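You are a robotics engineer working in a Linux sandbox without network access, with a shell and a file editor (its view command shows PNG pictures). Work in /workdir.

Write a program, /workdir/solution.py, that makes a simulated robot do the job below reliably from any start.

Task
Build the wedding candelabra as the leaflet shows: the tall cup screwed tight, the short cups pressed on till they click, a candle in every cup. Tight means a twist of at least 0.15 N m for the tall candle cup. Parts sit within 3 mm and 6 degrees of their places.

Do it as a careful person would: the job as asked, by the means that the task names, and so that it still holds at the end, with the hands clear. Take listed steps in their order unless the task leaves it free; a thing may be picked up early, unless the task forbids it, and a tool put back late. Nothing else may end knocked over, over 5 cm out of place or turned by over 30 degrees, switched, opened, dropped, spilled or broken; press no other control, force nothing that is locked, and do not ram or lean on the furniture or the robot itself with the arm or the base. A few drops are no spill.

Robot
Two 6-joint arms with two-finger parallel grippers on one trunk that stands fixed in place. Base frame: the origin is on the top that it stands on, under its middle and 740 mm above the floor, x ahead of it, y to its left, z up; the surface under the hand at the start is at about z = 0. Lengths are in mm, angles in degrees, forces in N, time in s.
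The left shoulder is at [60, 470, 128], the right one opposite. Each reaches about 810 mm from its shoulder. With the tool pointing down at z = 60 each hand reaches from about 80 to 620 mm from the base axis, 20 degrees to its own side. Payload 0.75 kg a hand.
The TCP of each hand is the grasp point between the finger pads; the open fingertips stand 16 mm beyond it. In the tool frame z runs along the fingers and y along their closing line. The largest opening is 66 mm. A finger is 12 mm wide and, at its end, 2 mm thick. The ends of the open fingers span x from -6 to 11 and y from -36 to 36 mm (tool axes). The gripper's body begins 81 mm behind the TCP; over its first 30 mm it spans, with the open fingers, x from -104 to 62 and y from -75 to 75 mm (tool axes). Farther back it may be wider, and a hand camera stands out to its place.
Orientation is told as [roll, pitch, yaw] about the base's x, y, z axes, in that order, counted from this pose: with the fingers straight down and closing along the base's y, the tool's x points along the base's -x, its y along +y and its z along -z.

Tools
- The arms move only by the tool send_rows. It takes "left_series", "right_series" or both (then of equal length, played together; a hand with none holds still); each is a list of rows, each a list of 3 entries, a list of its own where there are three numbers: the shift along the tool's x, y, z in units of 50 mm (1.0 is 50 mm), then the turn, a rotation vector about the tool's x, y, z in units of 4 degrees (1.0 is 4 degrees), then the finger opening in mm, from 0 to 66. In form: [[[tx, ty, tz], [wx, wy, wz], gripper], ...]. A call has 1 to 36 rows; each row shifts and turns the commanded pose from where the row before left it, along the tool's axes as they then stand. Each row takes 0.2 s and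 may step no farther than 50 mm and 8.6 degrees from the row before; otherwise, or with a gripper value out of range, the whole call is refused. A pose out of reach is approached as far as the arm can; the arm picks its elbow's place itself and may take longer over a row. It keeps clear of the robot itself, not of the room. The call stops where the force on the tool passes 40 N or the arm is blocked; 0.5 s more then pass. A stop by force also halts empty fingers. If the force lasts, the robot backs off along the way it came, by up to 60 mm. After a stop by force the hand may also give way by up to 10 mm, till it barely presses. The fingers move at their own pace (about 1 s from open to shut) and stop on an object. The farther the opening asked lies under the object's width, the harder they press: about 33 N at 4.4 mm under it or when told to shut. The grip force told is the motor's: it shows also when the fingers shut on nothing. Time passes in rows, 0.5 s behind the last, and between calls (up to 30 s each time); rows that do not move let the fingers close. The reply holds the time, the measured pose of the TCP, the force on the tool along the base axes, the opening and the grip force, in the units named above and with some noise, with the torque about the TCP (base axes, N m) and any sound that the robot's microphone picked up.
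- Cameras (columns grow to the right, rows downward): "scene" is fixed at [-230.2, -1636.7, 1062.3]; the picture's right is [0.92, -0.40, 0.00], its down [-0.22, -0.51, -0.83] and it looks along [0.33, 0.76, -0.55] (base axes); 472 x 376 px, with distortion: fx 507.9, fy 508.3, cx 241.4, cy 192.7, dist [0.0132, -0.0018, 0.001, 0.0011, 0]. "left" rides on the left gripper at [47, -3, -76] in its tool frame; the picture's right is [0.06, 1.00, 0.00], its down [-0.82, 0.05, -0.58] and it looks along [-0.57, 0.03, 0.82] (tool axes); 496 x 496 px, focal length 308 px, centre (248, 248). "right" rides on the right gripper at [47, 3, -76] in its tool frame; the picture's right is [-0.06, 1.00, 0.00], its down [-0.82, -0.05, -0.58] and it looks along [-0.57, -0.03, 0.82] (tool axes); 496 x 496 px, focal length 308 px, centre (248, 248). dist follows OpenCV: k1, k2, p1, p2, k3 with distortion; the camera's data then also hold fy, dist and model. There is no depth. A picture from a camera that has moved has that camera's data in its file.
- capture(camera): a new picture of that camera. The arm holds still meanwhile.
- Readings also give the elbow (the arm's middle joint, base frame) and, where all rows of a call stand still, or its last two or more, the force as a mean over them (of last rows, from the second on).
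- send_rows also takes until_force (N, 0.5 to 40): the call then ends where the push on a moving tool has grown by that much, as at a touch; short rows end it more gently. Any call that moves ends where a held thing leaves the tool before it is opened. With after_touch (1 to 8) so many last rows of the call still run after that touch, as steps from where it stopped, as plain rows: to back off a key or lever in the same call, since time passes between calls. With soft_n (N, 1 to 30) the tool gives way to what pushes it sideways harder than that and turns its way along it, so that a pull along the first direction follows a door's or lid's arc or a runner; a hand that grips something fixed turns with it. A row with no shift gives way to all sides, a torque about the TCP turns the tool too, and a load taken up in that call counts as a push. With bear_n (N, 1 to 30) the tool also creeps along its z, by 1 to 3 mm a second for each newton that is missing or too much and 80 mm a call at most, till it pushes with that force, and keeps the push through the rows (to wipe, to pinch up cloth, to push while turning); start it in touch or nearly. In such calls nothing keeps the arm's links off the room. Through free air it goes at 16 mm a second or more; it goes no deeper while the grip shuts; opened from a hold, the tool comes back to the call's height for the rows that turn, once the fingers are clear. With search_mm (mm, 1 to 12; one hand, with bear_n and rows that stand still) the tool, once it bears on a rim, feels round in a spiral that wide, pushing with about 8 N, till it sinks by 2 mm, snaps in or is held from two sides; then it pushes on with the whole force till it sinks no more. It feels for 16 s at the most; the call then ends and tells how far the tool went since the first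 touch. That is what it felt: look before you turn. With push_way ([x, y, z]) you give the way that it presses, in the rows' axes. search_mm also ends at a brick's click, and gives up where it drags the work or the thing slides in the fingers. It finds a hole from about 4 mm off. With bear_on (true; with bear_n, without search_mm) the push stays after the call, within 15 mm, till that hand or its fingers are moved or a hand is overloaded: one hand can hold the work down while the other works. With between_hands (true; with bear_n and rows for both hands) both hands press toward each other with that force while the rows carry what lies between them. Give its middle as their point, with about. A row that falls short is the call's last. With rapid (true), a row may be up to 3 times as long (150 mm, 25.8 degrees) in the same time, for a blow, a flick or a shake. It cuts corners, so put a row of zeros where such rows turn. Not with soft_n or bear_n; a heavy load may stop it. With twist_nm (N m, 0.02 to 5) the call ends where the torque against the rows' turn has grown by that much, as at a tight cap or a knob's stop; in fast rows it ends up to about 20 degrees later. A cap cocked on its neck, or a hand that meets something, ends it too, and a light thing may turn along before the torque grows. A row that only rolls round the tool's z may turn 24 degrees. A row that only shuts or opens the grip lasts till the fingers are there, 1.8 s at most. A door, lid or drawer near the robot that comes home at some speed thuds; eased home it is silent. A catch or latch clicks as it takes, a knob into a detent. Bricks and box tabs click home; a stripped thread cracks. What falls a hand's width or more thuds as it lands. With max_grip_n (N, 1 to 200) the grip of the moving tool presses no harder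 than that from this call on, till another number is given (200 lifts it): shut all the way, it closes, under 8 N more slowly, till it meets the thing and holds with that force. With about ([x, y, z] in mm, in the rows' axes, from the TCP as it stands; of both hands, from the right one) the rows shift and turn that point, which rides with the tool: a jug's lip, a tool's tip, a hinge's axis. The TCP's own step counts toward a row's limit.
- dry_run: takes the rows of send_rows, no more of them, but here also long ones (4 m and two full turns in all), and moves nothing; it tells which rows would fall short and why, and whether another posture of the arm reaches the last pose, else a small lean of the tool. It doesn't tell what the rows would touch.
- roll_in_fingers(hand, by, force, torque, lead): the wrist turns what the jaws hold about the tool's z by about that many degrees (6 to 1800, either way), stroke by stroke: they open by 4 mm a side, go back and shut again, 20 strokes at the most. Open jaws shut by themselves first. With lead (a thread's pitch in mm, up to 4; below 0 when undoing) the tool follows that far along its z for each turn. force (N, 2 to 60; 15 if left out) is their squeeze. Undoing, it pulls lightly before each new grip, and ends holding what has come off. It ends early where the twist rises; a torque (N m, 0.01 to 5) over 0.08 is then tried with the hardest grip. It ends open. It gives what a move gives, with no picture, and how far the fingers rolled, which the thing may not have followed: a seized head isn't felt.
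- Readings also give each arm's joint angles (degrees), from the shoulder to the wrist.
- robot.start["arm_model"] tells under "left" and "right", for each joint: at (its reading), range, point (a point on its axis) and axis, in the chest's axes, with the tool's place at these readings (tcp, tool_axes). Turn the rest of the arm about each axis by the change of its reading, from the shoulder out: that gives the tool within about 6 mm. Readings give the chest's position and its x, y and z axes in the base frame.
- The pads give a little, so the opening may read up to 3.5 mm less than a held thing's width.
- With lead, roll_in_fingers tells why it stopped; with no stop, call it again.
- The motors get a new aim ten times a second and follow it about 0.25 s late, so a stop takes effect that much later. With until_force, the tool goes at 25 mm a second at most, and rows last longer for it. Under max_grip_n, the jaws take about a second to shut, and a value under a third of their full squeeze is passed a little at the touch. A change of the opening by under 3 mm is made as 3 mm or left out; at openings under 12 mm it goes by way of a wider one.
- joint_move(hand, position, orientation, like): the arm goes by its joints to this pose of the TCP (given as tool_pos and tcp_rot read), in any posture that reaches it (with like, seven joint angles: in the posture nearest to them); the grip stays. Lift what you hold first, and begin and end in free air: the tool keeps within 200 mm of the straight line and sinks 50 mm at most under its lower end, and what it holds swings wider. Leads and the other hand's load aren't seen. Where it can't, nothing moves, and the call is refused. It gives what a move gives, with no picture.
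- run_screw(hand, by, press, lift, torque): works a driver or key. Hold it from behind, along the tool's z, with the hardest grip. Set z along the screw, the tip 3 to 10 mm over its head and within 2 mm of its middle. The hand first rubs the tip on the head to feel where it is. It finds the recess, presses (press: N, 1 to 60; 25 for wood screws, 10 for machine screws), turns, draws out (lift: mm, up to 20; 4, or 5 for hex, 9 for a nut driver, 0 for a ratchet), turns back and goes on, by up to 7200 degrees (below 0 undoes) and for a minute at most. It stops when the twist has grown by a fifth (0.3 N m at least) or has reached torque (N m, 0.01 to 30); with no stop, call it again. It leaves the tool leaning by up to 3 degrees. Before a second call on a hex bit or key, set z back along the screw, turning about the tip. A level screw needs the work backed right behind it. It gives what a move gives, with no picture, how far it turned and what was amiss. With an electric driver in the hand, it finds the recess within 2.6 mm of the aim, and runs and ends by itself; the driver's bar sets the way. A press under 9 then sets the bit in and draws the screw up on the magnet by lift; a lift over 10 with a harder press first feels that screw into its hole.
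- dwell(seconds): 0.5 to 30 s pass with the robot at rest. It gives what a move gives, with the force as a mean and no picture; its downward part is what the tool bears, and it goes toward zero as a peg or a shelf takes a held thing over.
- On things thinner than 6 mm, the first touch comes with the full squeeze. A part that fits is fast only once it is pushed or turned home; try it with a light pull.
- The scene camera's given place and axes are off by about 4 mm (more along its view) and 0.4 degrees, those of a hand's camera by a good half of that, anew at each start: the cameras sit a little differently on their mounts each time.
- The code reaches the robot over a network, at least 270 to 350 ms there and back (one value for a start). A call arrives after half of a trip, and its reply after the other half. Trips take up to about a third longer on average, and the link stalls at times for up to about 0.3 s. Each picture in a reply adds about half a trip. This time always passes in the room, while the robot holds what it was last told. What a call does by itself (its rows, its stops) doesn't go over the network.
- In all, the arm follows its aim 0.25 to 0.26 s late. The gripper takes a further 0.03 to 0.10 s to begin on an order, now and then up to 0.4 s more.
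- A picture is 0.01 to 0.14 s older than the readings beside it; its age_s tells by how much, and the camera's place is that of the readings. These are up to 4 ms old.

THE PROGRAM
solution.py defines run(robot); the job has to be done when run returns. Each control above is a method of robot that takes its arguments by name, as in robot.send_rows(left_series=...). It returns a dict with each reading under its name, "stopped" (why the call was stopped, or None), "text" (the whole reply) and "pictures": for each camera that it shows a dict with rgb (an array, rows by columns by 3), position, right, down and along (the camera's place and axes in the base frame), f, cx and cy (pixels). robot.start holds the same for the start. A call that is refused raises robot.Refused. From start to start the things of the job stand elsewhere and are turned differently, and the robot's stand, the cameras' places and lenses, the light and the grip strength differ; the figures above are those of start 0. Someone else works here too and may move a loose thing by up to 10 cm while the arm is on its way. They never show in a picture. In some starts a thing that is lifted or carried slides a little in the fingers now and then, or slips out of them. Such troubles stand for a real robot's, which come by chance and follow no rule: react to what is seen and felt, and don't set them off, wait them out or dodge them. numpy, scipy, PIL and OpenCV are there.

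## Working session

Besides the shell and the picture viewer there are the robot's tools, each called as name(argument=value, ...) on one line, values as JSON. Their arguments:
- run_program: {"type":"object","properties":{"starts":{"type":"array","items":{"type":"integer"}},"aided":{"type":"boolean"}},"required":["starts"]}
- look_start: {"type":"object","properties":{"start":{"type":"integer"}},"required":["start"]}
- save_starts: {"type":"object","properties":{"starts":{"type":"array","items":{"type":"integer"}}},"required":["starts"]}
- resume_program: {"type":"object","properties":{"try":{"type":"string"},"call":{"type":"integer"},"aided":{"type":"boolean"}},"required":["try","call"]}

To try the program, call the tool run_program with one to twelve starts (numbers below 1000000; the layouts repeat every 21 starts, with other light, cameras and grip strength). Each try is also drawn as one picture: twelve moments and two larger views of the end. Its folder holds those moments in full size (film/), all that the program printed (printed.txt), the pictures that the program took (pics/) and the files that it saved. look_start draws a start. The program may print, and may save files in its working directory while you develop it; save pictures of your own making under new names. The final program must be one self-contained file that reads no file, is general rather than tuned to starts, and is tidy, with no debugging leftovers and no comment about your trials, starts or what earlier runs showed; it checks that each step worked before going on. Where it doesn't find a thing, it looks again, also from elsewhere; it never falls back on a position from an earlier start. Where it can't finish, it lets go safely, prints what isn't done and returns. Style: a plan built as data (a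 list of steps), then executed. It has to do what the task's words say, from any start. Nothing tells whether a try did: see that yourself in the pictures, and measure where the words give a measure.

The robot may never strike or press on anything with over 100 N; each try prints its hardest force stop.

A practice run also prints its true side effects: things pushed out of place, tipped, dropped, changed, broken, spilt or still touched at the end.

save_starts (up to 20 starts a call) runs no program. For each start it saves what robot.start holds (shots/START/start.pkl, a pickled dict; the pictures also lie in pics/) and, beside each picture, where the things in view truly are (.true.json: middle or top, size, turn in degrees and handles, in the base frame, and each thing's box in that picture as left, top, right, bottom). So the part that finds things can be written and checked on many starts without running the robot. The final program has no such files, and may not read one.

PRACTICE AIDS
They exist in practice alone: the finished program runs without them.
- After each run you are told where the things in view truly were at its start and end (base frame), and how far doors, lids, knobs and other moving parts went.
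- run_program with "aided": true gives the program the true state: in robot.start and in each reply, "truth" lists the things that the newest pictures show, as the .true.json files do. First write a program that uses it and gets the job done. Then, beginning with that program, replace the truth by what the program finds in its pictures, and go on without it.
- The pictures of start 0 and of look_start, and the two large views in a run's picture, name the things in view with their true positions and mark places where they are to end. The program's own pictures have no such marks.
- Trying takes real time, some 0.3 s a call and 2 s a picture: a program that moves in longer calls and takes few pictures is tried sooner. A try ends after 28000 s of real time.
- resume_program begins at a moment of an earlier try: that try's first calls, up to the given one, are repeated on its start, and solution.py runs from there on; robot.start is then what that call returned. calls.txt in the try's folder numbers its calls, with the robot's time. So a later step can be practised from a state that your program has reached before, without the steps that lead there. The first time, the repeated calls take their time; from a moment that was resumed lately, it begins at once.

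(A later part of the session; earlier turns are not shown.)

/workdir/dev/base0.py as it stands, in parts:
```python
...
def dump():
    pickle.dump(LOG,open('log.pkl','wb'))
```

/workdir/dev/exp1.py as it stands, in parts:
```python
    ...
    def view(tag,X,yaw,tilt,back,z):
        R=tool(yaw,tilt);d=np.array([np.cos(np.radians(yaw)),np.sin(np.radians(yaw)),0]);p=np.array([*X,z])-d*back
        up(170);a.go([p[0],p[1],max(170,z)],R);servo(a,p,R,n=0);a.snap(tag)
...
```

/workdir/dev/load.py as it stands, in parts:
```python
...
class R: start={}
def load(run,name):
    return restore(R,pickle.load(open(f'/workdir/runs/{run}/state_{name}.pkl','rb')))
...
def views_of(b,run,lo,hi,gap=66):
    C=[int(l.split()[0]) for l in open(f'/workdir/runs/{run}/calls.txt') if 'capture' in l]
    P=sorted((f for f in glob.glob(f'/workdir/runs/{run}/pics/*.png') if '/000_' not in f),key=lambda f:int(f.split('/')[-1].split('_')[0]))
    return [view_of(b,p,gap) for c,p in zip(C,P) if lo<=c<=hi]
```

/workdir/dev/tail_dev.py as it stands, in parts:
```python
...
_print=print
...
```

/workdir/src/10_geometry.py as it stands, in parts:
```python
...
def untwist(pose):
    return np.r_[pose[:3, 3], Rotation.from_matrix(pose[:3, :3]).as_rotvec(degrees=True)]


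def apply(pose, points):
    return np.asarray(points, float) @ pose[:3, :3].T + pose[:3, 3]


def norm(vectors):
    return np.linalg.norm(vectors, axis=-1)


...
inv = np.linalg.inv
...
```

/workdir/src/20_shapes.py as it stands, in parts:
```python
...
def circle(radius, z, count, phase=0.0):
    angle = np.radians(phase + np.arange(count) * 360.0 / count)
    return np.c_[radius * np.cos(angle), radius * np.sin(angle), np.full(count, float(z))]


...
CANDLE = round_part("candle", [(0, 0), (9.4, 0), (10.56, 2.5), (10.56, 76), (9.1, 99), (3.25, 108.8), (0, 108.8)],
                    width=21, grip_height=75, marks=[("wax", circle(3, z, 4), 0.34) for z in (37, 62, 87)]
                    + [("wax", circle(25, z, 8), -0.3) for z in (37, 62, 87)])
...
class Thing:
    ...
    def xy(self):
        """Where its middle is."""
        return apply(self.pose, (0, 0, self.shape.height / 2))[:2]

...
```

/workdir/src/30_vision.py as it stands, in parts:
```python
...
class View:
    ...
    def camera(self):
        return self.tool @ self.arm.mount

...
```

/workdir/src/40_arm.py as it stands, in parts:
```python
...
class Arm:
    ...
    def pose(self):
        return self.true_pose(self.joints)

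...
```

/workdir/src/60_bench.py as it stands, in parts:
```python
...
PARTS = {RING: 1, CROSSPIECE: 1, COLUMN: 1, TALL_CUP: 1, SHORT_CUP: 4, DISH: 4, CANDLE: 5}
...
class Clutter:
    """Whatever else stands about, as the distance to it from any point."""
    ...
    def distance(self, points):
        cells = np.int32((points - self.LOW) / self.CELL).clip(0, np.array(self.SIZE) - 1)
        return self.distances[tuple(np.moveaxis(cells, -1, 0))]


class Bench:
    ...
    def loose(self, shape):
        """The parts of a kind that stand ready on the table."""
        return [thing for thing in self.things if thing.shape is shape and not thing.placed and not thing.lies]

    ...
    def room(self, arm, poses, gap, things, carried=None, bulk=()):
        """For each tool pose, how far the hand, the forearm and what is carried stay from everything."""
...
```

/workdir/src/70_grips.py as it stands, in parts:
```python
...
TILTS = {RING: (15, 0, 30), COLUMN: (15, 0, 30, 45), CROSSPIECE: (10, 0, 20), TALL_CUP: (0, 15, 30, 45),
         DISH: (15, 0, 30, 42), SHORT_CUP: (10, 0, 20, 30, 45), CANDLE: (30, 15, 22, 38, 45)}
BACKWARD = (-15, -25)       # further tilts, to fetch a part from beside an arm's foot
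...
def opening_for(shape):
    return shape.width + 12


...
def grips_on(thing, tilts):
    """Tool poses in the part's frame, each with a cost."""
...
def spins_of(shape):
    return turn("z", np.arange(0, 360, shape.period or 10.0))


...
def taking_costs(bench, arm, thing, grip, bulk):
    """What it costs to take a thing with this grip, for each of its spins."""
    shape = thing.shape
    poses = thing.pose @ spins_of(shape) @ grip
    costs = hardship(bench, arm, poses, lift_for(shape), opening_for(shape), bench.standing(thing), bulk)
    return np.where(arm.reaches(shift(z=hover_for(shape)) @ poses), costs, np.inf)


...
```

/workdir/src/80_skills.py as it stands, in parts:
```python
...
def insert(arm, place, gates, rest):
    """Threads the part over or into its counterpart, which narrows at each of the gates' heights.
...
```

View /workdir/view/strip.png

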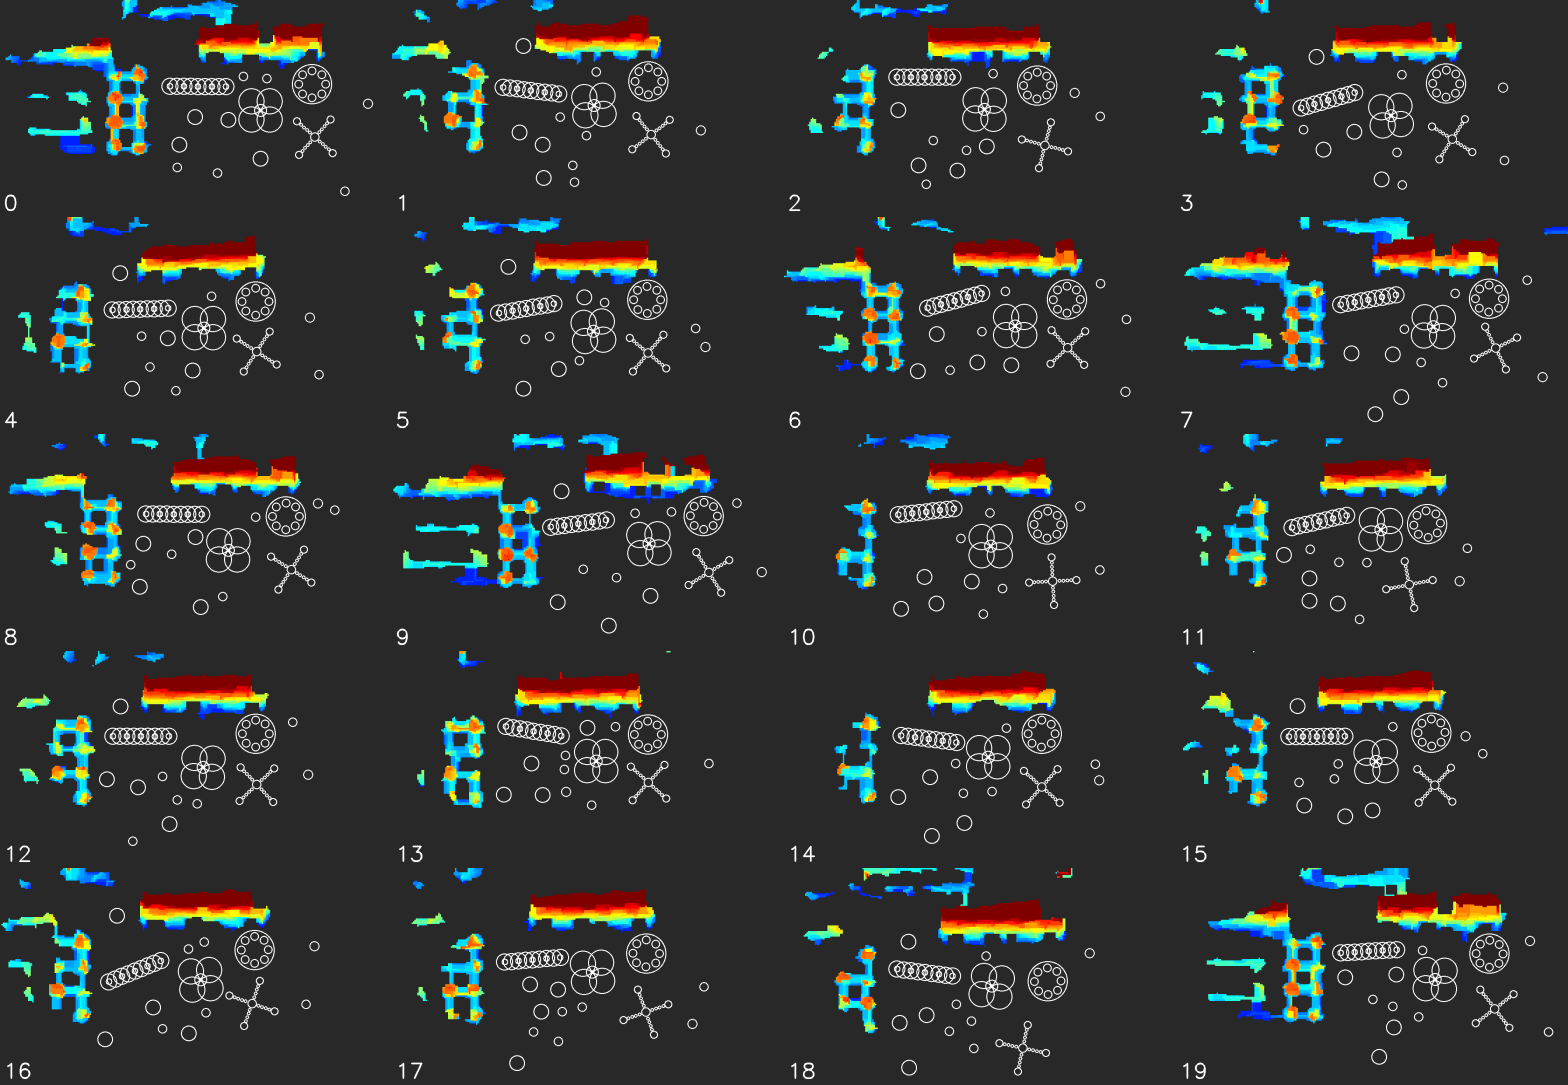

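```bash
cd /workdir && cat > dev/raise.py <<'E'
import sys
sys.path.insert(0,'/workdir/dev'); from load import *
from load import _print
from multiprocessing import Pool
runs=[d.split('/')[-2] for d in sorted(glob.glob('/workdir/runs/03[57]_start*/state_survey.pkl')+glob.glob('/workdir/runs/040_start*/state_survey.pkl'))]
def field(H):
    f=np.arange(80)<H[...,None];f[0,0,0]=True
    return np.float32(ndimage.distance_transform_edt(~f)-.5)*5
def one(r):
    b=load(r,'survey');old=b.clutter.distances;H=(old<0).sum(2)
    new=field(np.where(H>0,np.maximum(H,26),0));out=[]
    for t in b.things:
        if t.shape not in PARTS: continue
        res=[]
        for D in(old,new):
            b.clutter.distances=D;best=(np.inf,)
            for a in b.arms.values():
                for g,c in grips_on(t,TILTS[t.shape]+BACKWARD):
                    k=taking_costs(b,a,t,g,())+c;i=k.argmin()
                    if k[i]<best[0]: best=(k[i],a,t.pose@spins_of(t.shape)[i]@g)
            rooms=[]
            for E in(old,new):
                b.clutter.distances=E;rooms.append(b.room(best[1],best[2][None],opening_for(t.shape),[])[0] if len(best)>1 else np.nan)
            res.append((best[0],*rooms))
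        if abs(res[0][0]-res[1][0])>.3 or res[0][2]<min(res[0][1]-1,10): out.append(f'{r} L{int(r.split("start")[1])%21} {t.shape.name} {t.xy} old cost %.1f room %.0f/%.0f | new cost %.1f room %.0f/%.0f'%(*res[0],*res[1]))
    return out
with Pool(4) as p:
    for o in p.map(one,runs):
        for l in o: _print(l)
E
nproc; time python3 dev/raise.py
```

```text
2
035_start48 L6 rose ring [ 455.2 -411.3] old cost 0.0 room 31/11 | new cost 0.4 room 31/31
035_start48 L6 short cup [ 484.6 -191.7] old cost 0.0 room 19/-6 | new cost 0.9 room 32/28
035_start48 L6 drip dish [199.7 121.6] old cost 0.5 room 15/-6 | new cost 2.5 room 19/19
035_start49 L7 rose ring [ 458.2 -517.9] old cost 0.0 room 31/4 | new cost 0.4 room 31/31
035_start49 L7 short cup [ 477.1 -397.0] old cost 0.0 room 27/-6 | new cost 0.9 room 31/21
035_start49 L7 candle [437.2  10.8] old cost 0.0 room 20/-20 | new cost 3.8 room 34/6
035_start50 L8 rose ring [ 456.3 -421.0] old cost 0.0 room 31/8 | new cost 0.4 room 31/27
035_start50 L8 column [ 502.2 -535.7] old cost 0.6 room 18/-9 | new cost 0.6 room 34/20
035_start50 L8 short cup [ 454.3 -313.2] old cost 0.1 room 31/-2 | new cost 0.8 room 31/13
035_start50 L8 drip dish [204.3 100.9] old cost 0.3 room 15/5 | new cost 0.5 room 18/15
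035_start50 L8 candle [465.2  78.8] old cost 0.1 room 20/8 | new cost 0.5 room 31/16
035_start51 L9 short cup [ 466.9 -268.1] old cost 0.0 room 31/-3 | new cost 0.8 room 31/11
035_start51 L9 short cup [ 471.9 -398.0] old cost 0.0 room 31/-3 | new cost 1.0 room 32/28
035_start51 L9 drip dish [545.7  -6.6] old cost 2.9 room 18/-6 | new cost 7.9 room 18/12
035_start51 L9 candle [416.9  32.9] old cost 0.1 room 23/-10 | new cost 4.7 room 32/20
035_start52 L10 short cup [ 468.1 -135.5] old cost 0.0 room 29/6 | new cost 0.2 room 31/15
035_start52 L10 candle [461.8 191.7] old cost 0.0 room 26/-6 | new cost 0.5 room 35/15
035_start53 L11 drip dish [317.8 214.7] old cost 2.1 room 17/8 | new cost 2.3 room 17/16
035_start54 L12 drip dish [551.8 169.5] old cost 0.4 room 13/-6 | new cost 1.2 room 14/12
035_start54 L12 candle [445.4 196.4] old cost 0.3 room 20/-9 | new cost 2.4 room 30/12
035_start55 L13 short cup [ 479.1 -197.6] old cost 0.0 room 26/-8 | new cost 0.9 room 28/16
035_start55 L13 drip dish [236.6 200.7] old cost 0.5 room 18/10 | new cost 1.2 room 18/11
035_start55 L13 drip dish [475.7 -97.7] old cost 0.1 room 17/-12 | new cost 1.5 room 18/18
035_start55 L13 candle [480.0 192.6] old cost 0.3 room 15/1 | new cost 1.7 room 27/15
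035_start55 L13 candle [472.0 143.2] old cost 1.4 room 44/6 | new cost 3.2 room 44/13
035_start56 L14 short cup [ 473.9 -194.0] old cost 0.1 room 25/-2 | new cost 1.0 room 31/11
035_start56 L14 candle [448.1 181.9] old cost 0.1 room 39/-9 | new cost 0.9 room 48/14
035_start57 L15 rose ring [ 458.4 -312.4] old cost 0.1 room 31/8 | new cost 0.2 room 31/31
035_start57 L15 short cup [ 479.0 -174.1] old cost 0.0 room 31/-2 | new cost 0.8 room 32/28
035_start57 L15 candle [444.1 196.5] old cost 0.0 room 37/-4 | new cost 1.8 room 50/14
035_start58 L16 short cup [460.4 -73.3] old cost 1.0 room 31/1 | new cost 1.4 room 31/22
035_start58 L16 short cup [ 485.1 -128.8] old cost 0.2 room 30/3 | new cost 0.8 room 31/11
035_start58 L16 drip dish [138.2 224.0] old cost 0.0 room 17/8 | new cost 0.2 room 17/13
035_start58 L16 candle [343.8 211.2] old cost 0.0 room 19/-12 | new cost 0.4 room 40/14
037_start60 L18 tall cup [ 435.4 -122.0] old cost 0.0 room 16/2 | new cost 0.5 room 26/15
037_start60 L18 candle [389.0 196.2] old cost 0.2 room 22/-6 | new cost 1.9 room 25/11
037_start61 L19 rose ring [ 444.0 -519.9] old cost 0.0 room 28/4 | new cost 0.5 room 31/31
037_start61 L19 short cup [ 455.1 -280.0] old cost 0.0 room 31/-2 | new cost 0.7 room 31/13
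037_start61 L19 drip dish [358.9  -4.6] old cost 0.0 room 17/-2 | new cost 0.5 room 18/18
037_start61 L19 candle [447.0  11.6] old cost 0.1 room 22/-9 | new cost 4.5 room 33/12
037_start63 L0 rose ring [ 448.8 -514.8] old cost 0.0 room 31/8 | new cost 0.5 room 31/31
037_start63 L0 short cup [ 477.3 -269.4] old cost 0.8 room 24/1 | new cost 1.4 room 25/12
037_start63 L0 short cup [ 468.9 -352.9] old cost 0.0 room 29/-6 | new cost 1.3 room 30/26
037_start63 L0 candle [441.7  -6.7] old cost 0.0 room 23/-13 | new cost 1.5 room 36/9
037_start64 L1 drip dish [585.1 131.2] old cost 1.8 room 10/4 | new cost 3.5 room 19/19
037_start64 L1 candle [438.6 203.2] old cost 1.3 room 13/2 | new cost 3.1 room 40/40
037_start65 L2 short cup [ 486.3 -146.5] old cost 0.0 room 14/-12 | new cost 1.3 room 20/12
037_start65 L2 drip dish [356.5 192.5] old cost 0.3 room 15/8 | new cost 0.5 room 18/18
037_start65 L2 candle [473.9 197.3] old cost 0.3 room 19/0 | new cost 1.2 room 31/11
037_start66 L3 rose ring [ 451.4 -364.8] old cost 0.0 room 31/8 | new cost 0.2 room 31/31
037_start66 L3 short cup [ 482.8 -206.6] old cost 0.0 room 22/-6 | new cost 0.9 room 28/14
037_start66 L3 short cup [286.4 144.4] old cost 0.1 room 15/-6 | new cost 1.0 room 32/32
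037_start66 L3 drip dish [546.8  98.6] old cost 0.5 room 18/8 | new cost 1.1 room 12/12
037_start66 L3 candle [364.0 153.3] old cost 0.0 room 16/-20 | new cost 1.7 room 29/9
037_start67 L4 short cup [ 466.9 -156.0] old cost 0.0 room 31/3 | new cost 0.2 room 31/18
037_start67 L4 drip dish [549.5 171.1] old cost 0.2 room 13/-8 | new cost 0.5 room 18/15
037_start67 L4 candle [417.6 198.7] old cost 0.3 room 21/8 | new cost 1.9 room 23/12
037_start68 L5 short cup [ 445.0 -159.2] old cost 0.3 room 31/7 | new cost 0.8 room 31/16
037_start68 L5 drip dish [463.5 -87.4] old cost 0.1 room 17/-10 | new cost 2.8 room 18/18
037_start68 L5 candle [406.6 218.7] old cost 0.0 room 16/-3 | new cost 2.0 room 27/12
037_start69 L6 rose ring [ 455.1 -410.4] old cost 0.0 room 31/11 | new cost 0.4 room 31/31
037_start69 L6 short cup [ 511.3 -530.1] old cost 0.0 room 31/8 | new cost 0.0 room 31/21
037_start69 L6 short cup [ 485.0 -190.9] old cost 0.0 room 26/-10 | new cost 0.8 room 27/22
037_start70 L7 rose ring [ 458.4 -517.6] old cost 0.0 room 31/5 | new cost 0.4 room 31/31
037_start70 L7 short cup [ 477.3 -396.7] old cost 0.0 room 18/-3 | new cost 0.9 room 32/28
037_start70 L7 drip dish [262.8 -27.4] old cost 0.0 room 17/7 | new cost 0.0 room 17/15
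037_start70 L7 candle [437.3  11.4] old cost 0.1 room 20/-16 | new cost 2.9 room 40/12
037_start71 L8 rose ring [ 455.7 -421.0] old cost 0.0 room 31/11 | new cost 0.4 room 31/31
037_start71 L8 column [ 501.5 -535.5] old cost 0.6 room 18/-1 | new cost 0.6 room 35/20
037_start71 L8 drip dish [358.1  88.1] old cost 0.5 room 12/1 | new cost 0.9 room 18/18
037_start71 L8 drip dish [204.0 100.9] old cost 0.2 room 15/-2 | new cost 0.5 room 18/15
037_start71 L8 candle [464.5  78.7] old cost 0.1 room 20/8 | new cost 0.5 room 31/17
037_start72 L9 short cup [ 467.4 -267.9] old cost 0.0 room 25/-12 | new cost 1.7 room 30/26
037_start72 L9 short cup [ 472.4 -398.0] old cost 0.0 room 31/-8 | new cost 1.0 room 32/22
037_start72 L9 drip dish [546.2  -6.2] old cost 3.0 room 16/-8 | new cost 10.5 room 18/5
037_start72 L9 candle [417.5  33.2] old cost 0.2 room 16/-10 | new cost 4.7 room 28/21
040_start95 L11 drip dish [318.7 214.8] old cost 1.6 room 12/-8 | new cost 2.3 room 17/16
040_start95 L11 candle [416.1 185.8] old cost 0.0 room 23/5 | new cost 0.2 room 41/23
real	0m38.905s
user	1m9.173s
sys	0m4.452s
```

```bash
cd /workdir && cat > dev/st.py <<'E'
import sys
sys.path.insert(0,'/workdir/dev'); from load import *
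from load import _print
def pairs_of(run):
    b=load(run,'survey');n=pickle.load(open(f'/workdir/runs/{run}/state_survey.pkl','rb'))['calls']
    V=views_of(b,run,0,n);P=[];i=0
    while i<len(V)-1:
        a,c=V[i],V[i+1];d=inv(a.camera)@c.camera
        if a.arm is c.arm and 25<norm(d[:3,3])<55 and norm(untwist(d)[3:])<4: P.append((a,c));i+=2
        else: i+=1
    return b,P
def volume(first,second,colour=False,win=5,reg=2):
    def grey(view):
        if colour: return view.image.astype(np.float32)[::2,::2] if colour==1 else cv2.resize(view.image.astype(np.float32),None,fx=.5,fy=.5,interpolation=cv2.INTER_AREA)
        return cv2.cvtColor(view.image, cv2.COLOR_RGB2GRAY).astype(np.float32)[::2, ::2][...,None]
    def mean(image): return cv2.blur(image,(win,win)).reshape(image.shape)
    a, b = grey(first), grey(second)
    lens = np.array([[first.focal / 2, 0, first.centre[0] / 2], [0, first.focal / 2, first.centre[1] / 2], [0, 0, 1]])
    step = inv(second.camera) @ first.camera
    ma=mean(a);spread_a = (mean(a * a) - ma ** 2).mean(2)
    nearness = np.linspace(1 / 1500, 1 / 100, 110)
    match = np.zeros((len(nearness),) + a.shape[:2], np.float32)
    for layer, near in zip(match, nearness):
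        plane = lens @ (step[:3, :3] + np.outer(step[:3, 3], [0, 0, near])) @ inv(lens)
        warped, clear = (cv2.warpPerspective(image, plane, a.shape[:2], flags=cv2.INTER_LINEAR | cv2.WARP_INVERSE_MAP) for image in (b, second.clear[::2, ::2].astype(np.float32)))
        warped=warped.reshape(a.shape);mw=mean(warped)
        layer[:] = ((mean(a * warped) - ma * mw).mean(2) * (mean(clear) > 0.99) / np.sqrt((spread_a + reg) * ((mean(warped * warped) - mw ** 2).mean(2) + reg)))
    best, index = match.max(0), match.argmax(0)
    rival = np.where(abs(np.arange(len(nearness))[:, None, None] - index) > 3, match, -1).max(0)
    rows,columns=np.indices(best.shape);rays=np.stack([columns,rows,0*rows+1],-1)@inv(lens).T
    pts=apply(first.camera,(rays/nearness[index][...,None]).reshape(-1,3)).reshape(rays.shape)
    return best,rival,index,mean(first.clear[::2, ::2].astype(np.float32)) > 0.99,pts,1/nearness[index]
def pick(vol,th=.88,gap=.12,speck=25):
    best,rival,index,clear,pts,depth=vol
    labels=np.where((best>th)&(best-rival>gap)&clear,index+9,0).astype(np.int16);cv2.filterSpeckles(labels,0,speck,2)
    return (labels>0)&(depth>130)
if __name__=='__main__':
    b,P=pairs_of(sys.argv[1]);L=[p for p in P if p[0].arm.side=='left'];_print(len(P),len(L));rows=[]
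    def hz(v,m): 
        im=cv2.applyColorMap(np.uint8(np.clip(v[4][...,2]*1.6+10,0,255)),cv2.COLORMAP_JET);im[~m]=0;return im
    for p in L[:2]:
        v=volume(*p);w=volume(*p,colour=2);x=volume(*p,colour=2,win=7)
        rows.append(np.hstack([p[0].image[::2,::2,::-1],p[1].image[::2,::2,::-1],hz(v,pick(v)),hz(v,pick(v,.7,.05)),hz(w,pick(w)),hz(x,pick(x,.75,.1))]))
    cv2.imwrite('/workdir/view/strip.png',cv2.resize(np.vstack(rows),None,fx=1.1,fy=1.1))
E
python3 dev/st.py 040_start95
```

```text
28 10
```

View /workdir/view/strip.png

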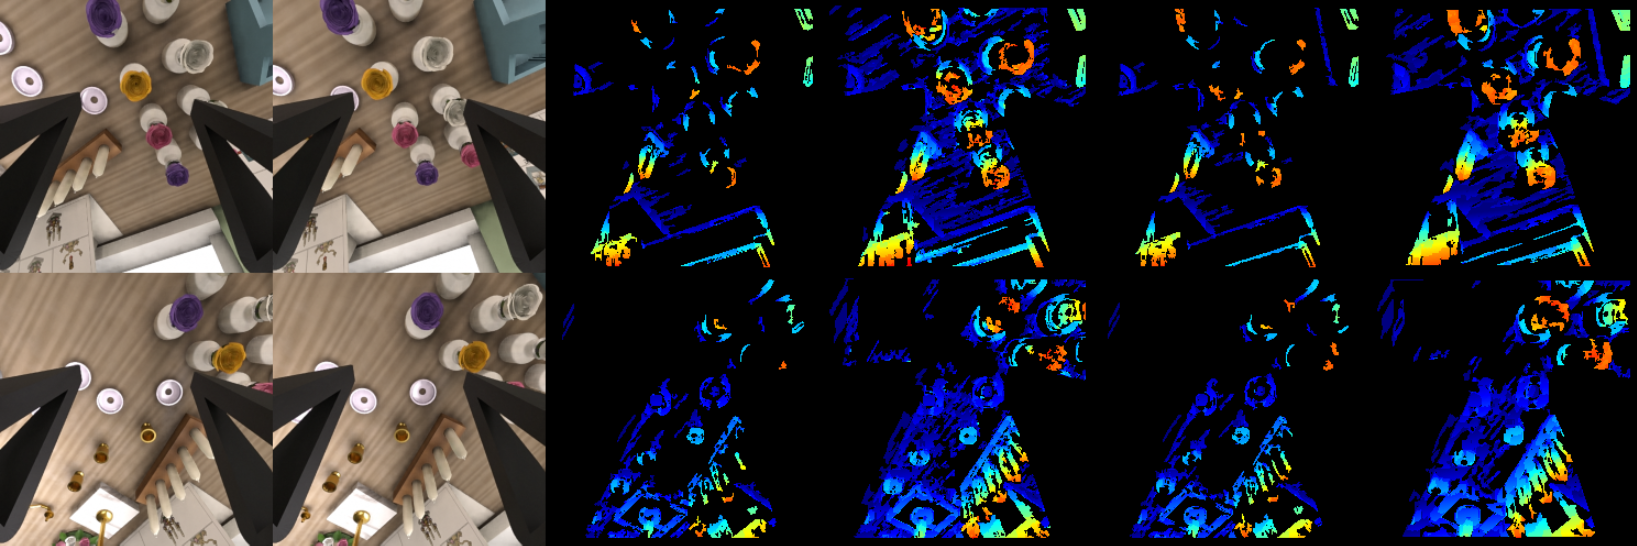

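```bash
cd /workdir && cat > dev/st2.py <<'E'
import sys
sys.path.insert(0,'/workdir/dev'); from st import *
from load import _print
from multiprocessing import Pool
cv2.setNumThreads(1)
runs=[d.split('/')[-2] for d in sorted(glob.glob('/workdir/runs/03[57]_start*/state_survey.pkl')+glob.glob('/workdir/runs/040_start*/state_survey.pkl'))]
SET={'a':(.75,.1,25),'b':(.8,.1,40),'c':(.8,.15,25)}
def one(r):
    b,P=pairs_of(r);out={k:[] for k in SET};P=[p for p in P]
    t=time.process_time()
    for p in P:
        v=volume(*p,colour=2,win=7)
        for k,s in SET.items():
            q=v[4][pick(v,*s)];out[k].append(np.float32(q[q[:,2]>15]))
    pickle.dump(([(p[0].arm.side,p[0].camera[:3,3]) for p in P],out),open(f'/tmp/st_{r}.pkl','wb'));return r,len(P),time.process_time()-t
with Pool(2) as p: _print(p.map(one,runs)[:4])
E
time python3 dev/st2.py
```

```text
[('035_start48', 15, 7.7408581729999995), ('035_start49', 15, 7.807485448999998), ('035_start50', 15, 8.064235766), ('035_start51', 28, 15.116934661000002)]
real	2m3.838s
user	3m48.576s
sys	0m7.129s
```

```bash
cd /workdir && cat > dev/maps2.py <<'E'
import sys
sys.path.insert(0,'/workdir/dev'); from load import *
from load import _print
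def newclutter(b,r,key):
    info,out=pickle.load(open(f'/tmp/st_{r}.pkl','rb'));n=len(info)
    for i in range(1,n):
        if info[i][0]=='right' and info[i-1][0]=='left': n=i;break
    return Clutter(np.float64(np.vstack(out[key][:n])),b.things)
if __name__=='__main__':
  runs={}
  for d in sorted(glob.glob('/tmp/st_*.pkl')):
    r=d[8:-4];runs[int(r.split('start')[1])%21]=r
  ims=[]
  for k,r in sorted(runs.items()):
    b=load(r,'survey');b.clutter=newclutter(b,r,sys.argv[1])
    H=(b.clutter.distances<0).sum(2)*5;im=cv2.applyColorMap(np.uint8(np.clip(H*1.6,0,255)),cv2.COLORMAP_JET);im[H==0]=40
    im=cv2.resize(im,None,fx=4,fy=4,interpolation=cv2.INTER_NEAREST);px=lambda x,y:(int((y+900)*.8),int((x+250)*.8))
    for t in b.things:
        for x,y,rr,h in t.bulk: cv2.circle(im,px(x,y),int(rr*.8),(255,255,255),2)
    im=np.ascontiguousarray(im[180:800,80:1200][::-1,::-1]);cv2.putText(im,str(k),(10,600),0,2,(255,255,255),3)
    ims.append(cv2.resize(im,None,fx=.35,fy=.35,interpolation=cv2.INTER_AREA))
  while len(ims)%4: ims.append(ims[0]*0)
  cv2.imwrite('/workdir/view/strip.png',np.vstack([np.hstack(ims[i:i+4]) for i in range(0,len(ims),4)]))
E
python3 dev/maps2.py a
```

```text
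(no output)
```

View /workdir/view/strip.png

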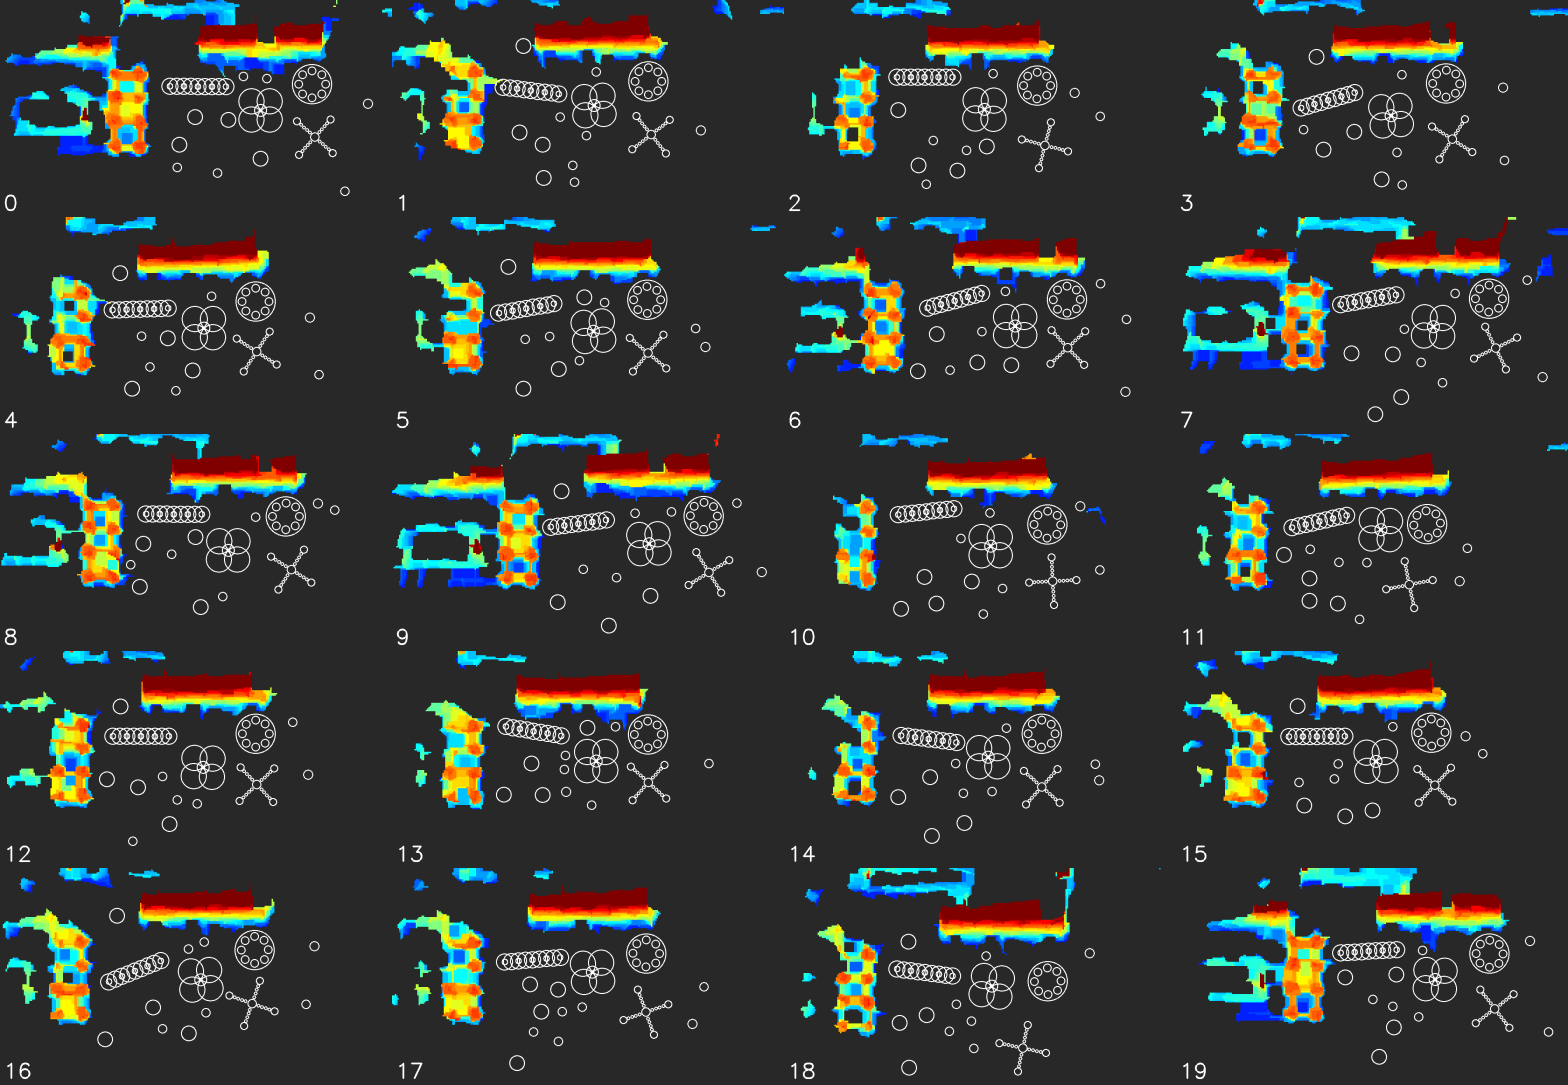

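```bash
cd /workdir && cat > dev/st3.py <<'E'
import sys
sys.path.insert(0,'/workdir/dev'); from st import *
from load import _print
from multiprocessing import Pool
cv2.setNumThreads(1)
runs=[d.split('/')[-2] for d in sorted(glob.glob('/workdir/runs/03[457]_start*/state_survey.pkl')+glob.glob('/workdir/runs/040_start*/state_survey.pkl'))]
SET={'l':(.75,.1,25),'m':(.7,.08,25),'s88':(.88,.12,25),'s91':(.91,.12,25),'s94':(.94,.12,25),'g2':(.88,.2,25),'g3':(.85,.3,25)}
def one(r):
    b,P=pairs_of(r);out={k:[] for k in SET}
    for i in range(1,len(P)):
        if P[i][0].arm.side=='right' and P[i-1][0].arm.side=='left': P=P[:i];break
    for p in P:
        v=volume(*p,colour=2,win=7)
        for k,s in SET.items():
            q=v[4][pick(v,*s)];out[k].append(np.float32(q[q[:,2]>15]))
    pickle.dump({k:np.vstack(v) for k,v in out.items()},open(f'/tmp/s3_{r}.pkl','wb'));return len(P)
with Pool(2) as p: _print(p.map(one,runs))
E
rm /tmp/st_*.pkl; time python3 dev/st3.py
cat > dev/st4.py <<'E'
import sys
sys.path.insert(0,'/workdir/dev'); from load import *
from load import _print
from multiprocessing import Pool
def two(b,D,s,l,near=10):
    sure,likely=np.float64(D[s]),np.float64(D[l])
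    return Clutter(np.vstack([sure,likely[Clutter(sure,b.things).distance(likely*(1,1,0))<near]]),b.things)
def one(f):
    r=f[8:-4];b=load(r,'survey');D=pickle.load(open(f,'rb'));p=D['l']
    p=p[(p[:,2]>105)&(p[:,2]<135)&(p[:,0]>190)&(p[:,0]<540)&(p[:,1]>b.loose(CANDLE)[0].xy[1]*0+max(c.xy[1] for c in b.loose(CANDLE))+45)]
    ys=np.arange(0,400,2.);y0=ys[np.argmax([((abs(p[:,1]-y)<20).sum()+.8*(abs(p[:,1]-y-100)<20).sum())*((p[:,1]<y-35).mean()<.1) for y in ys])]
    p=p[abs(p[:,1]-y0)<30];xs=np.arange(200,270,2.);x0=xs[np.argmax([sum((abs(p[:,0]-x-92*k)<20).sum()**.5 for k in range(4)) for x in xs])]
    V={'old':b.clutter,'l':Clutter(np.float64(D['l']),b.things)}
    for s in('s88','s91','s94','g2','g3'): V[s]=two(b,D,s,'l')
    V['s91m']=two(b,D,'s91','m');out={}
    X,Y=np.meshgrid(np.arange(210)*5-247.5,np.arange(320)*5-897.5,indexing='ij')
    work=(Y<y0-45)&(X<535)&(X>0)&(Y>-800)
    for k,c in V.items():
        H=(c.distances<0).sum(2)*5
        d=c.distance(np.array([(x0+92*i,y0-12,120.) for i in range(4)]))
        out[k]=(d,(H[work]>0).sum(),H[work].max())
    return r,x0,y0,out
if __name__=='__main__':
  with Pool(2) as p: R=p.map(one,sorted(glob.glob('/tmp/s3_*.pkl')))
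  _print([(int(r[1]),int(r[2])) for r in R])
  for k in R[0][3]:
    d=np.concatenate([r[3][k][0] for r in R]);_print(k,'miss at tops p50/90/max',np.percentile(d,[50,90,100]),'>10:',(d>10).sum(),'of',len(d),'false',[(r[0][9:],int(r[3][k][1]),int(r[3][k][2])) for r in R if r[3][k][1]])
E
time python3 dev/st4.py
```

```text
[15, 15, 15, 15, 15, 15, 15, 15, 15, 15, 15, 15, 15, 15, 15, 15, 15, 15, 15, 15, 15, 15, 15, 15, 15, 15, 15, 15, 15, 15, 15, 15, 15, 15, 15, 15, 15]
[(228, 296), (220, 304), (220, 306), (218, 304), (266, 302), (224, 92), (220, 94), (228, 300), (220, 304), (220, 250), (212, 304), (218, 306), (216, 194), (226, 94), (224, 186), (224, 92), (220, 302), (220, 304), (222, 304), (216, 302), (226, 298), (218, 304), (220, 306), (218, 304), (264, 300), (220, 88), (216, 96), (228, 302), (220, 304), (218, 248), (212, 304), (218, 306), (216, 196), (224, 88), (226, 184), (222, 94), (222, 304)]
old miss at tops p50/90/max [ 8.7 33.1 82.9] >10: 66 of 148 false [('35', 25, 50), ('36', 72, 35), ('37', 51, 50), ('38', 20, 40), ('39', 650, 115), ('40', 93, 80), ('42', 176, 60), ('43', 16, 35), ('44', 149, 95), ('45', 144, 50), ('46', 104, 70), ('47', 143, 55), ('48', 2, 35), ('49', 21, 35), ('50', 87, 45), ('51', 9, 35), ('52', 54, 40), ('53', 81, 55), ('54', 76, 45), ('55', 50, 45), ('56', 24, 50), ('57', 28, 40), ('58', 18, 30), ('59', 45, 35), ('60', 686, 125), ('61', 103, 75), ('63', 87, 60), ('64', 8, 40), ('65', 67, 45), ('66', 56, 50), ('67', 60, 45), ('68', 111, 50), ('69', 3, 25), ('70', 9, 30), ('71', 10, 45), ('72', 115, 40), ('95', 52, 50)]
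l miss at tops p50/90/max [ 0.0  4.6 68.6] >10: 2 of 148 false [('35', 86, 50), ('36', 275, 40), ('37', 138, 50), ('38', 40, 50), ('39', 823, 120), ('40', 287, 90), ('42', 394, 65), ('43', 144, 160), ('44', 297, 65), ('45', 193, 50), ('46', 97, 65), ('47', 137, 60), ('48', 138, 40), ('49', 41, 55), ('50', 186, 75), ('51', 73, 85), ('52', 194, 65), ('53', 138, 105), ('54', 68, 55), ('55', 306, 65), ('56', 71, 50), ('57', 139, 100), ('58', 43, 35), ('59', 88, 55), ('60', 877, 135), ('61', 314, 80), ('63', 403, 70), ('64', 94, 100), ('65', 123, 60), ('66', 69, 70), ('67', 131, 115), ('68', 153, 50), ('69', 71, 50), ('70', 43, 60), ('71', 59, 70), ('72', 128, 50), ('95', 87, 55)]
s88 miss at tops p50/90/max [ 0.0  4.6 68.6] >10: 2 of 148 false [('35', 49, 50), ('36', 176, 40), ('37', 103, 50), ('38', 30, 45), ('39', 817, 120), ('40', 249, 90), ('42', 267, 65), ('43', 63, 150), ('44', 212, 65), ('45', 179, 50), ('46', 95, 65), ('47', 130, 60), ('48', 53, 40), ('49', 41, 55), ('50', 85, 55), ('51', 15, 85), ('52', 152, 65), ('53', 116, 95), ('54', 58, 55), ('55', 209, 60), ('56', 57, 50), ('57', 104, 100), ('58', 42, 35), ('59', 58, 50), ('60', 838, 135), ('61', 174, 80), ('63', 198, 70), ('64', 72, 95), ('65', 94, 60), ('66', 61, 55), ('67', 91, 110), ('68', 115, 50), ('69', 71, 50), ('70', 18, 35), ('71', 13, 50), ('72', 116, 50), ('95', 82, 50)]
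s91 miss at tops p50/90/max [ 0.0  4.6 68.6] >10: 2 of 148 false [('35', 49, 50), ('36', 94, 40), ('37', 61, 50), ('38', 30, 45), ('39', 789, 120), ('40', 225, 90), ('42', 223, 65), ('43', 32, 150), ('44', 209, 65), ('45', 172, 50), ('46', 88, 65), ('47', 109, 60), ('48', 18, 40), ('49', 33, 55), ('50', 49, 55), ('51', 11, 85), ('52', 105, 65), ('53', 106, 85), ('54', 55, 55), ('55', 143, 60), ('56', 41, 50), ('57', 101, 45), ('58', 29, 35), ('59', 44, 40), ('60', 831, 135), ('61', 149, 80), ('63', 122, 65), ('64', 31, 45), ('65', 70, 60), ('66', 57, 55), ('67', 75, 75), ('68', 108, 50), ('69', 8, 50), ('70', 10, 35), ('71', 13, 50), ('72', 92, 50), ('95', 82, 50)]
s94 miss at tops p50/90/max [ 0.0  4.6 68.6] >10: 2 of 148 false [('35', 36, 50), ('36', 52, 40), ('37', 61, 50), ('38', 30, 45), ('39', 736, 120), ('40', 211, 90), ('42', 162, 65), ('43', 25, 45), ('44', 184, 55), ('45', 99, 50), ('46', 85, 65), ('47', 79, 60), ('48', 10, 35), ('49', 27, 55), ('50', 33, 55), ('51', 9, 80), ('52', 81, 65), ('53', 98, 85), ('54', 38, 55), ('55', 134, 50), ('56', 36, 50), ('57', 31, 45), ('58', 17, 35), ('59', 44, 40), ('60', 795, 135), ('61', 137, 80), ('63', 122, 65), ('64', 15, 40), ('65', 55, 55), ('66', 57, 55), ('67', 75, 75), ('68', 89, 50), ('69', 7, 30), ('70', 9, 35), ('71', 13, 50), ('72', 61, 50), ('95', 67, 50)]
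g2 miss at tops p50/90/max [ 0.0  4.6 68.6] >10: 2 of 148 false [('35', 37, 50), ('36', 65, 40), ('37', 68, 50), ('38', 30, 45), ('39', 817, 120), ('40', 245, 90), ('42', 144, 65), ('43', 32, 55), ('44', 175, 65), ('45', 123, 50), ('46', 93, 40), ('47', 96, 45), ('48', 12, 35), ('49', 29, 55), ('50', 40, 55), ('51', 11, 30), ('52', 134, 65), ('53', 97, 50), ('54', 58, 55), ('55', 113, 50), ('56', 40, 50), ('57', 38, 45), ('58', 29, 35), ('59', 44, 40), ('60', 832, 135), ('61', 164, 80), ('63', 128, 65), ('64', 41, 90), ('65', 65, 60), ('66', 57, 55), ('67', 77, 75), ('68', 111, 50), ('69', 10, 50), ('70', 18, 35), ('71', 11, 50), ('72', 45, 50), ('95', 81, 50)]
g3 miss at tops p50/90/max [  2.5  68.9 110.7] >10: 44 of 148 false [('35', 34, 50), ('36', 59, 40), ('37', 59, 50), ('38', 23, 35), ('39', 788, 120), ('40', 202, 90), ('42', 113, 65), ('43', 21, 55), ('44', 92, 65), ('45', 98, 50), ('46', 87, 40), ('47', 94, 45), ('48', 10, 35), ('49', 26, 55), ('50', 34, 55), ('51', 8, 25), ('52', 78, 65), ('53', 91, 50), ('54', 54, 55), ('55', 131, 50), ('56', 44, 50), ('57', 59, 55), ('58', 10, 35), ('59', 43, 50), ('60', 830, 135), ('61', 163, 80), ('63', 123, 60), ('64', 24, 60), ('65', 59, 55), ('66', 58, 55), ('67', 71, 60), ('68', 91, 50), ('69', 9, 50), ('70', 13, 35), ('71', 3, 50), ('72', 26, 50), ('95', 75, 50)]
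s91m miss at tops p50/90/max [-2.5  4.6 67.1] >10: 2 of 148 false [('35', 55, 50), ('36', 96, 40), ('37', 63, 50), ('38', 31, 45), ('39', 808, 120), ('40', 228, 90), ('42', 241, 65), ('43', 34, 150), ('44', 221, 65), ('45', 175, 50), ('46', 89, 65), ('47', 119, 60), ('48', 23, 40), ('49', 34, 55), ('50', 53, 60), ('51', 11, 85), ('52', 116, 65), ('53', 123, 85), ('54', 62, 55), ('55', 167, 60), ('56', 41, 50), ('57', 103, 45), ('58', 31, 35), ('59', 54, 55), ('60', 850, 135), ('61', 152, 80), ('63', 128, 65), ('64', 33, 45), ('65', 100, 60), ('66', 59, 55), ('67', 77, 75), ('68', 132, 50), ('69', 14, 50), ('70', 11, 45), ('71', 13, 50), ('72', 97, 50), ('95', 82, 50)]
real	2m42.611s
user	4m57.541s
sys	0m7.471s

real	3m5.851s
user	5m13.287s
sys	0m24.736s
```

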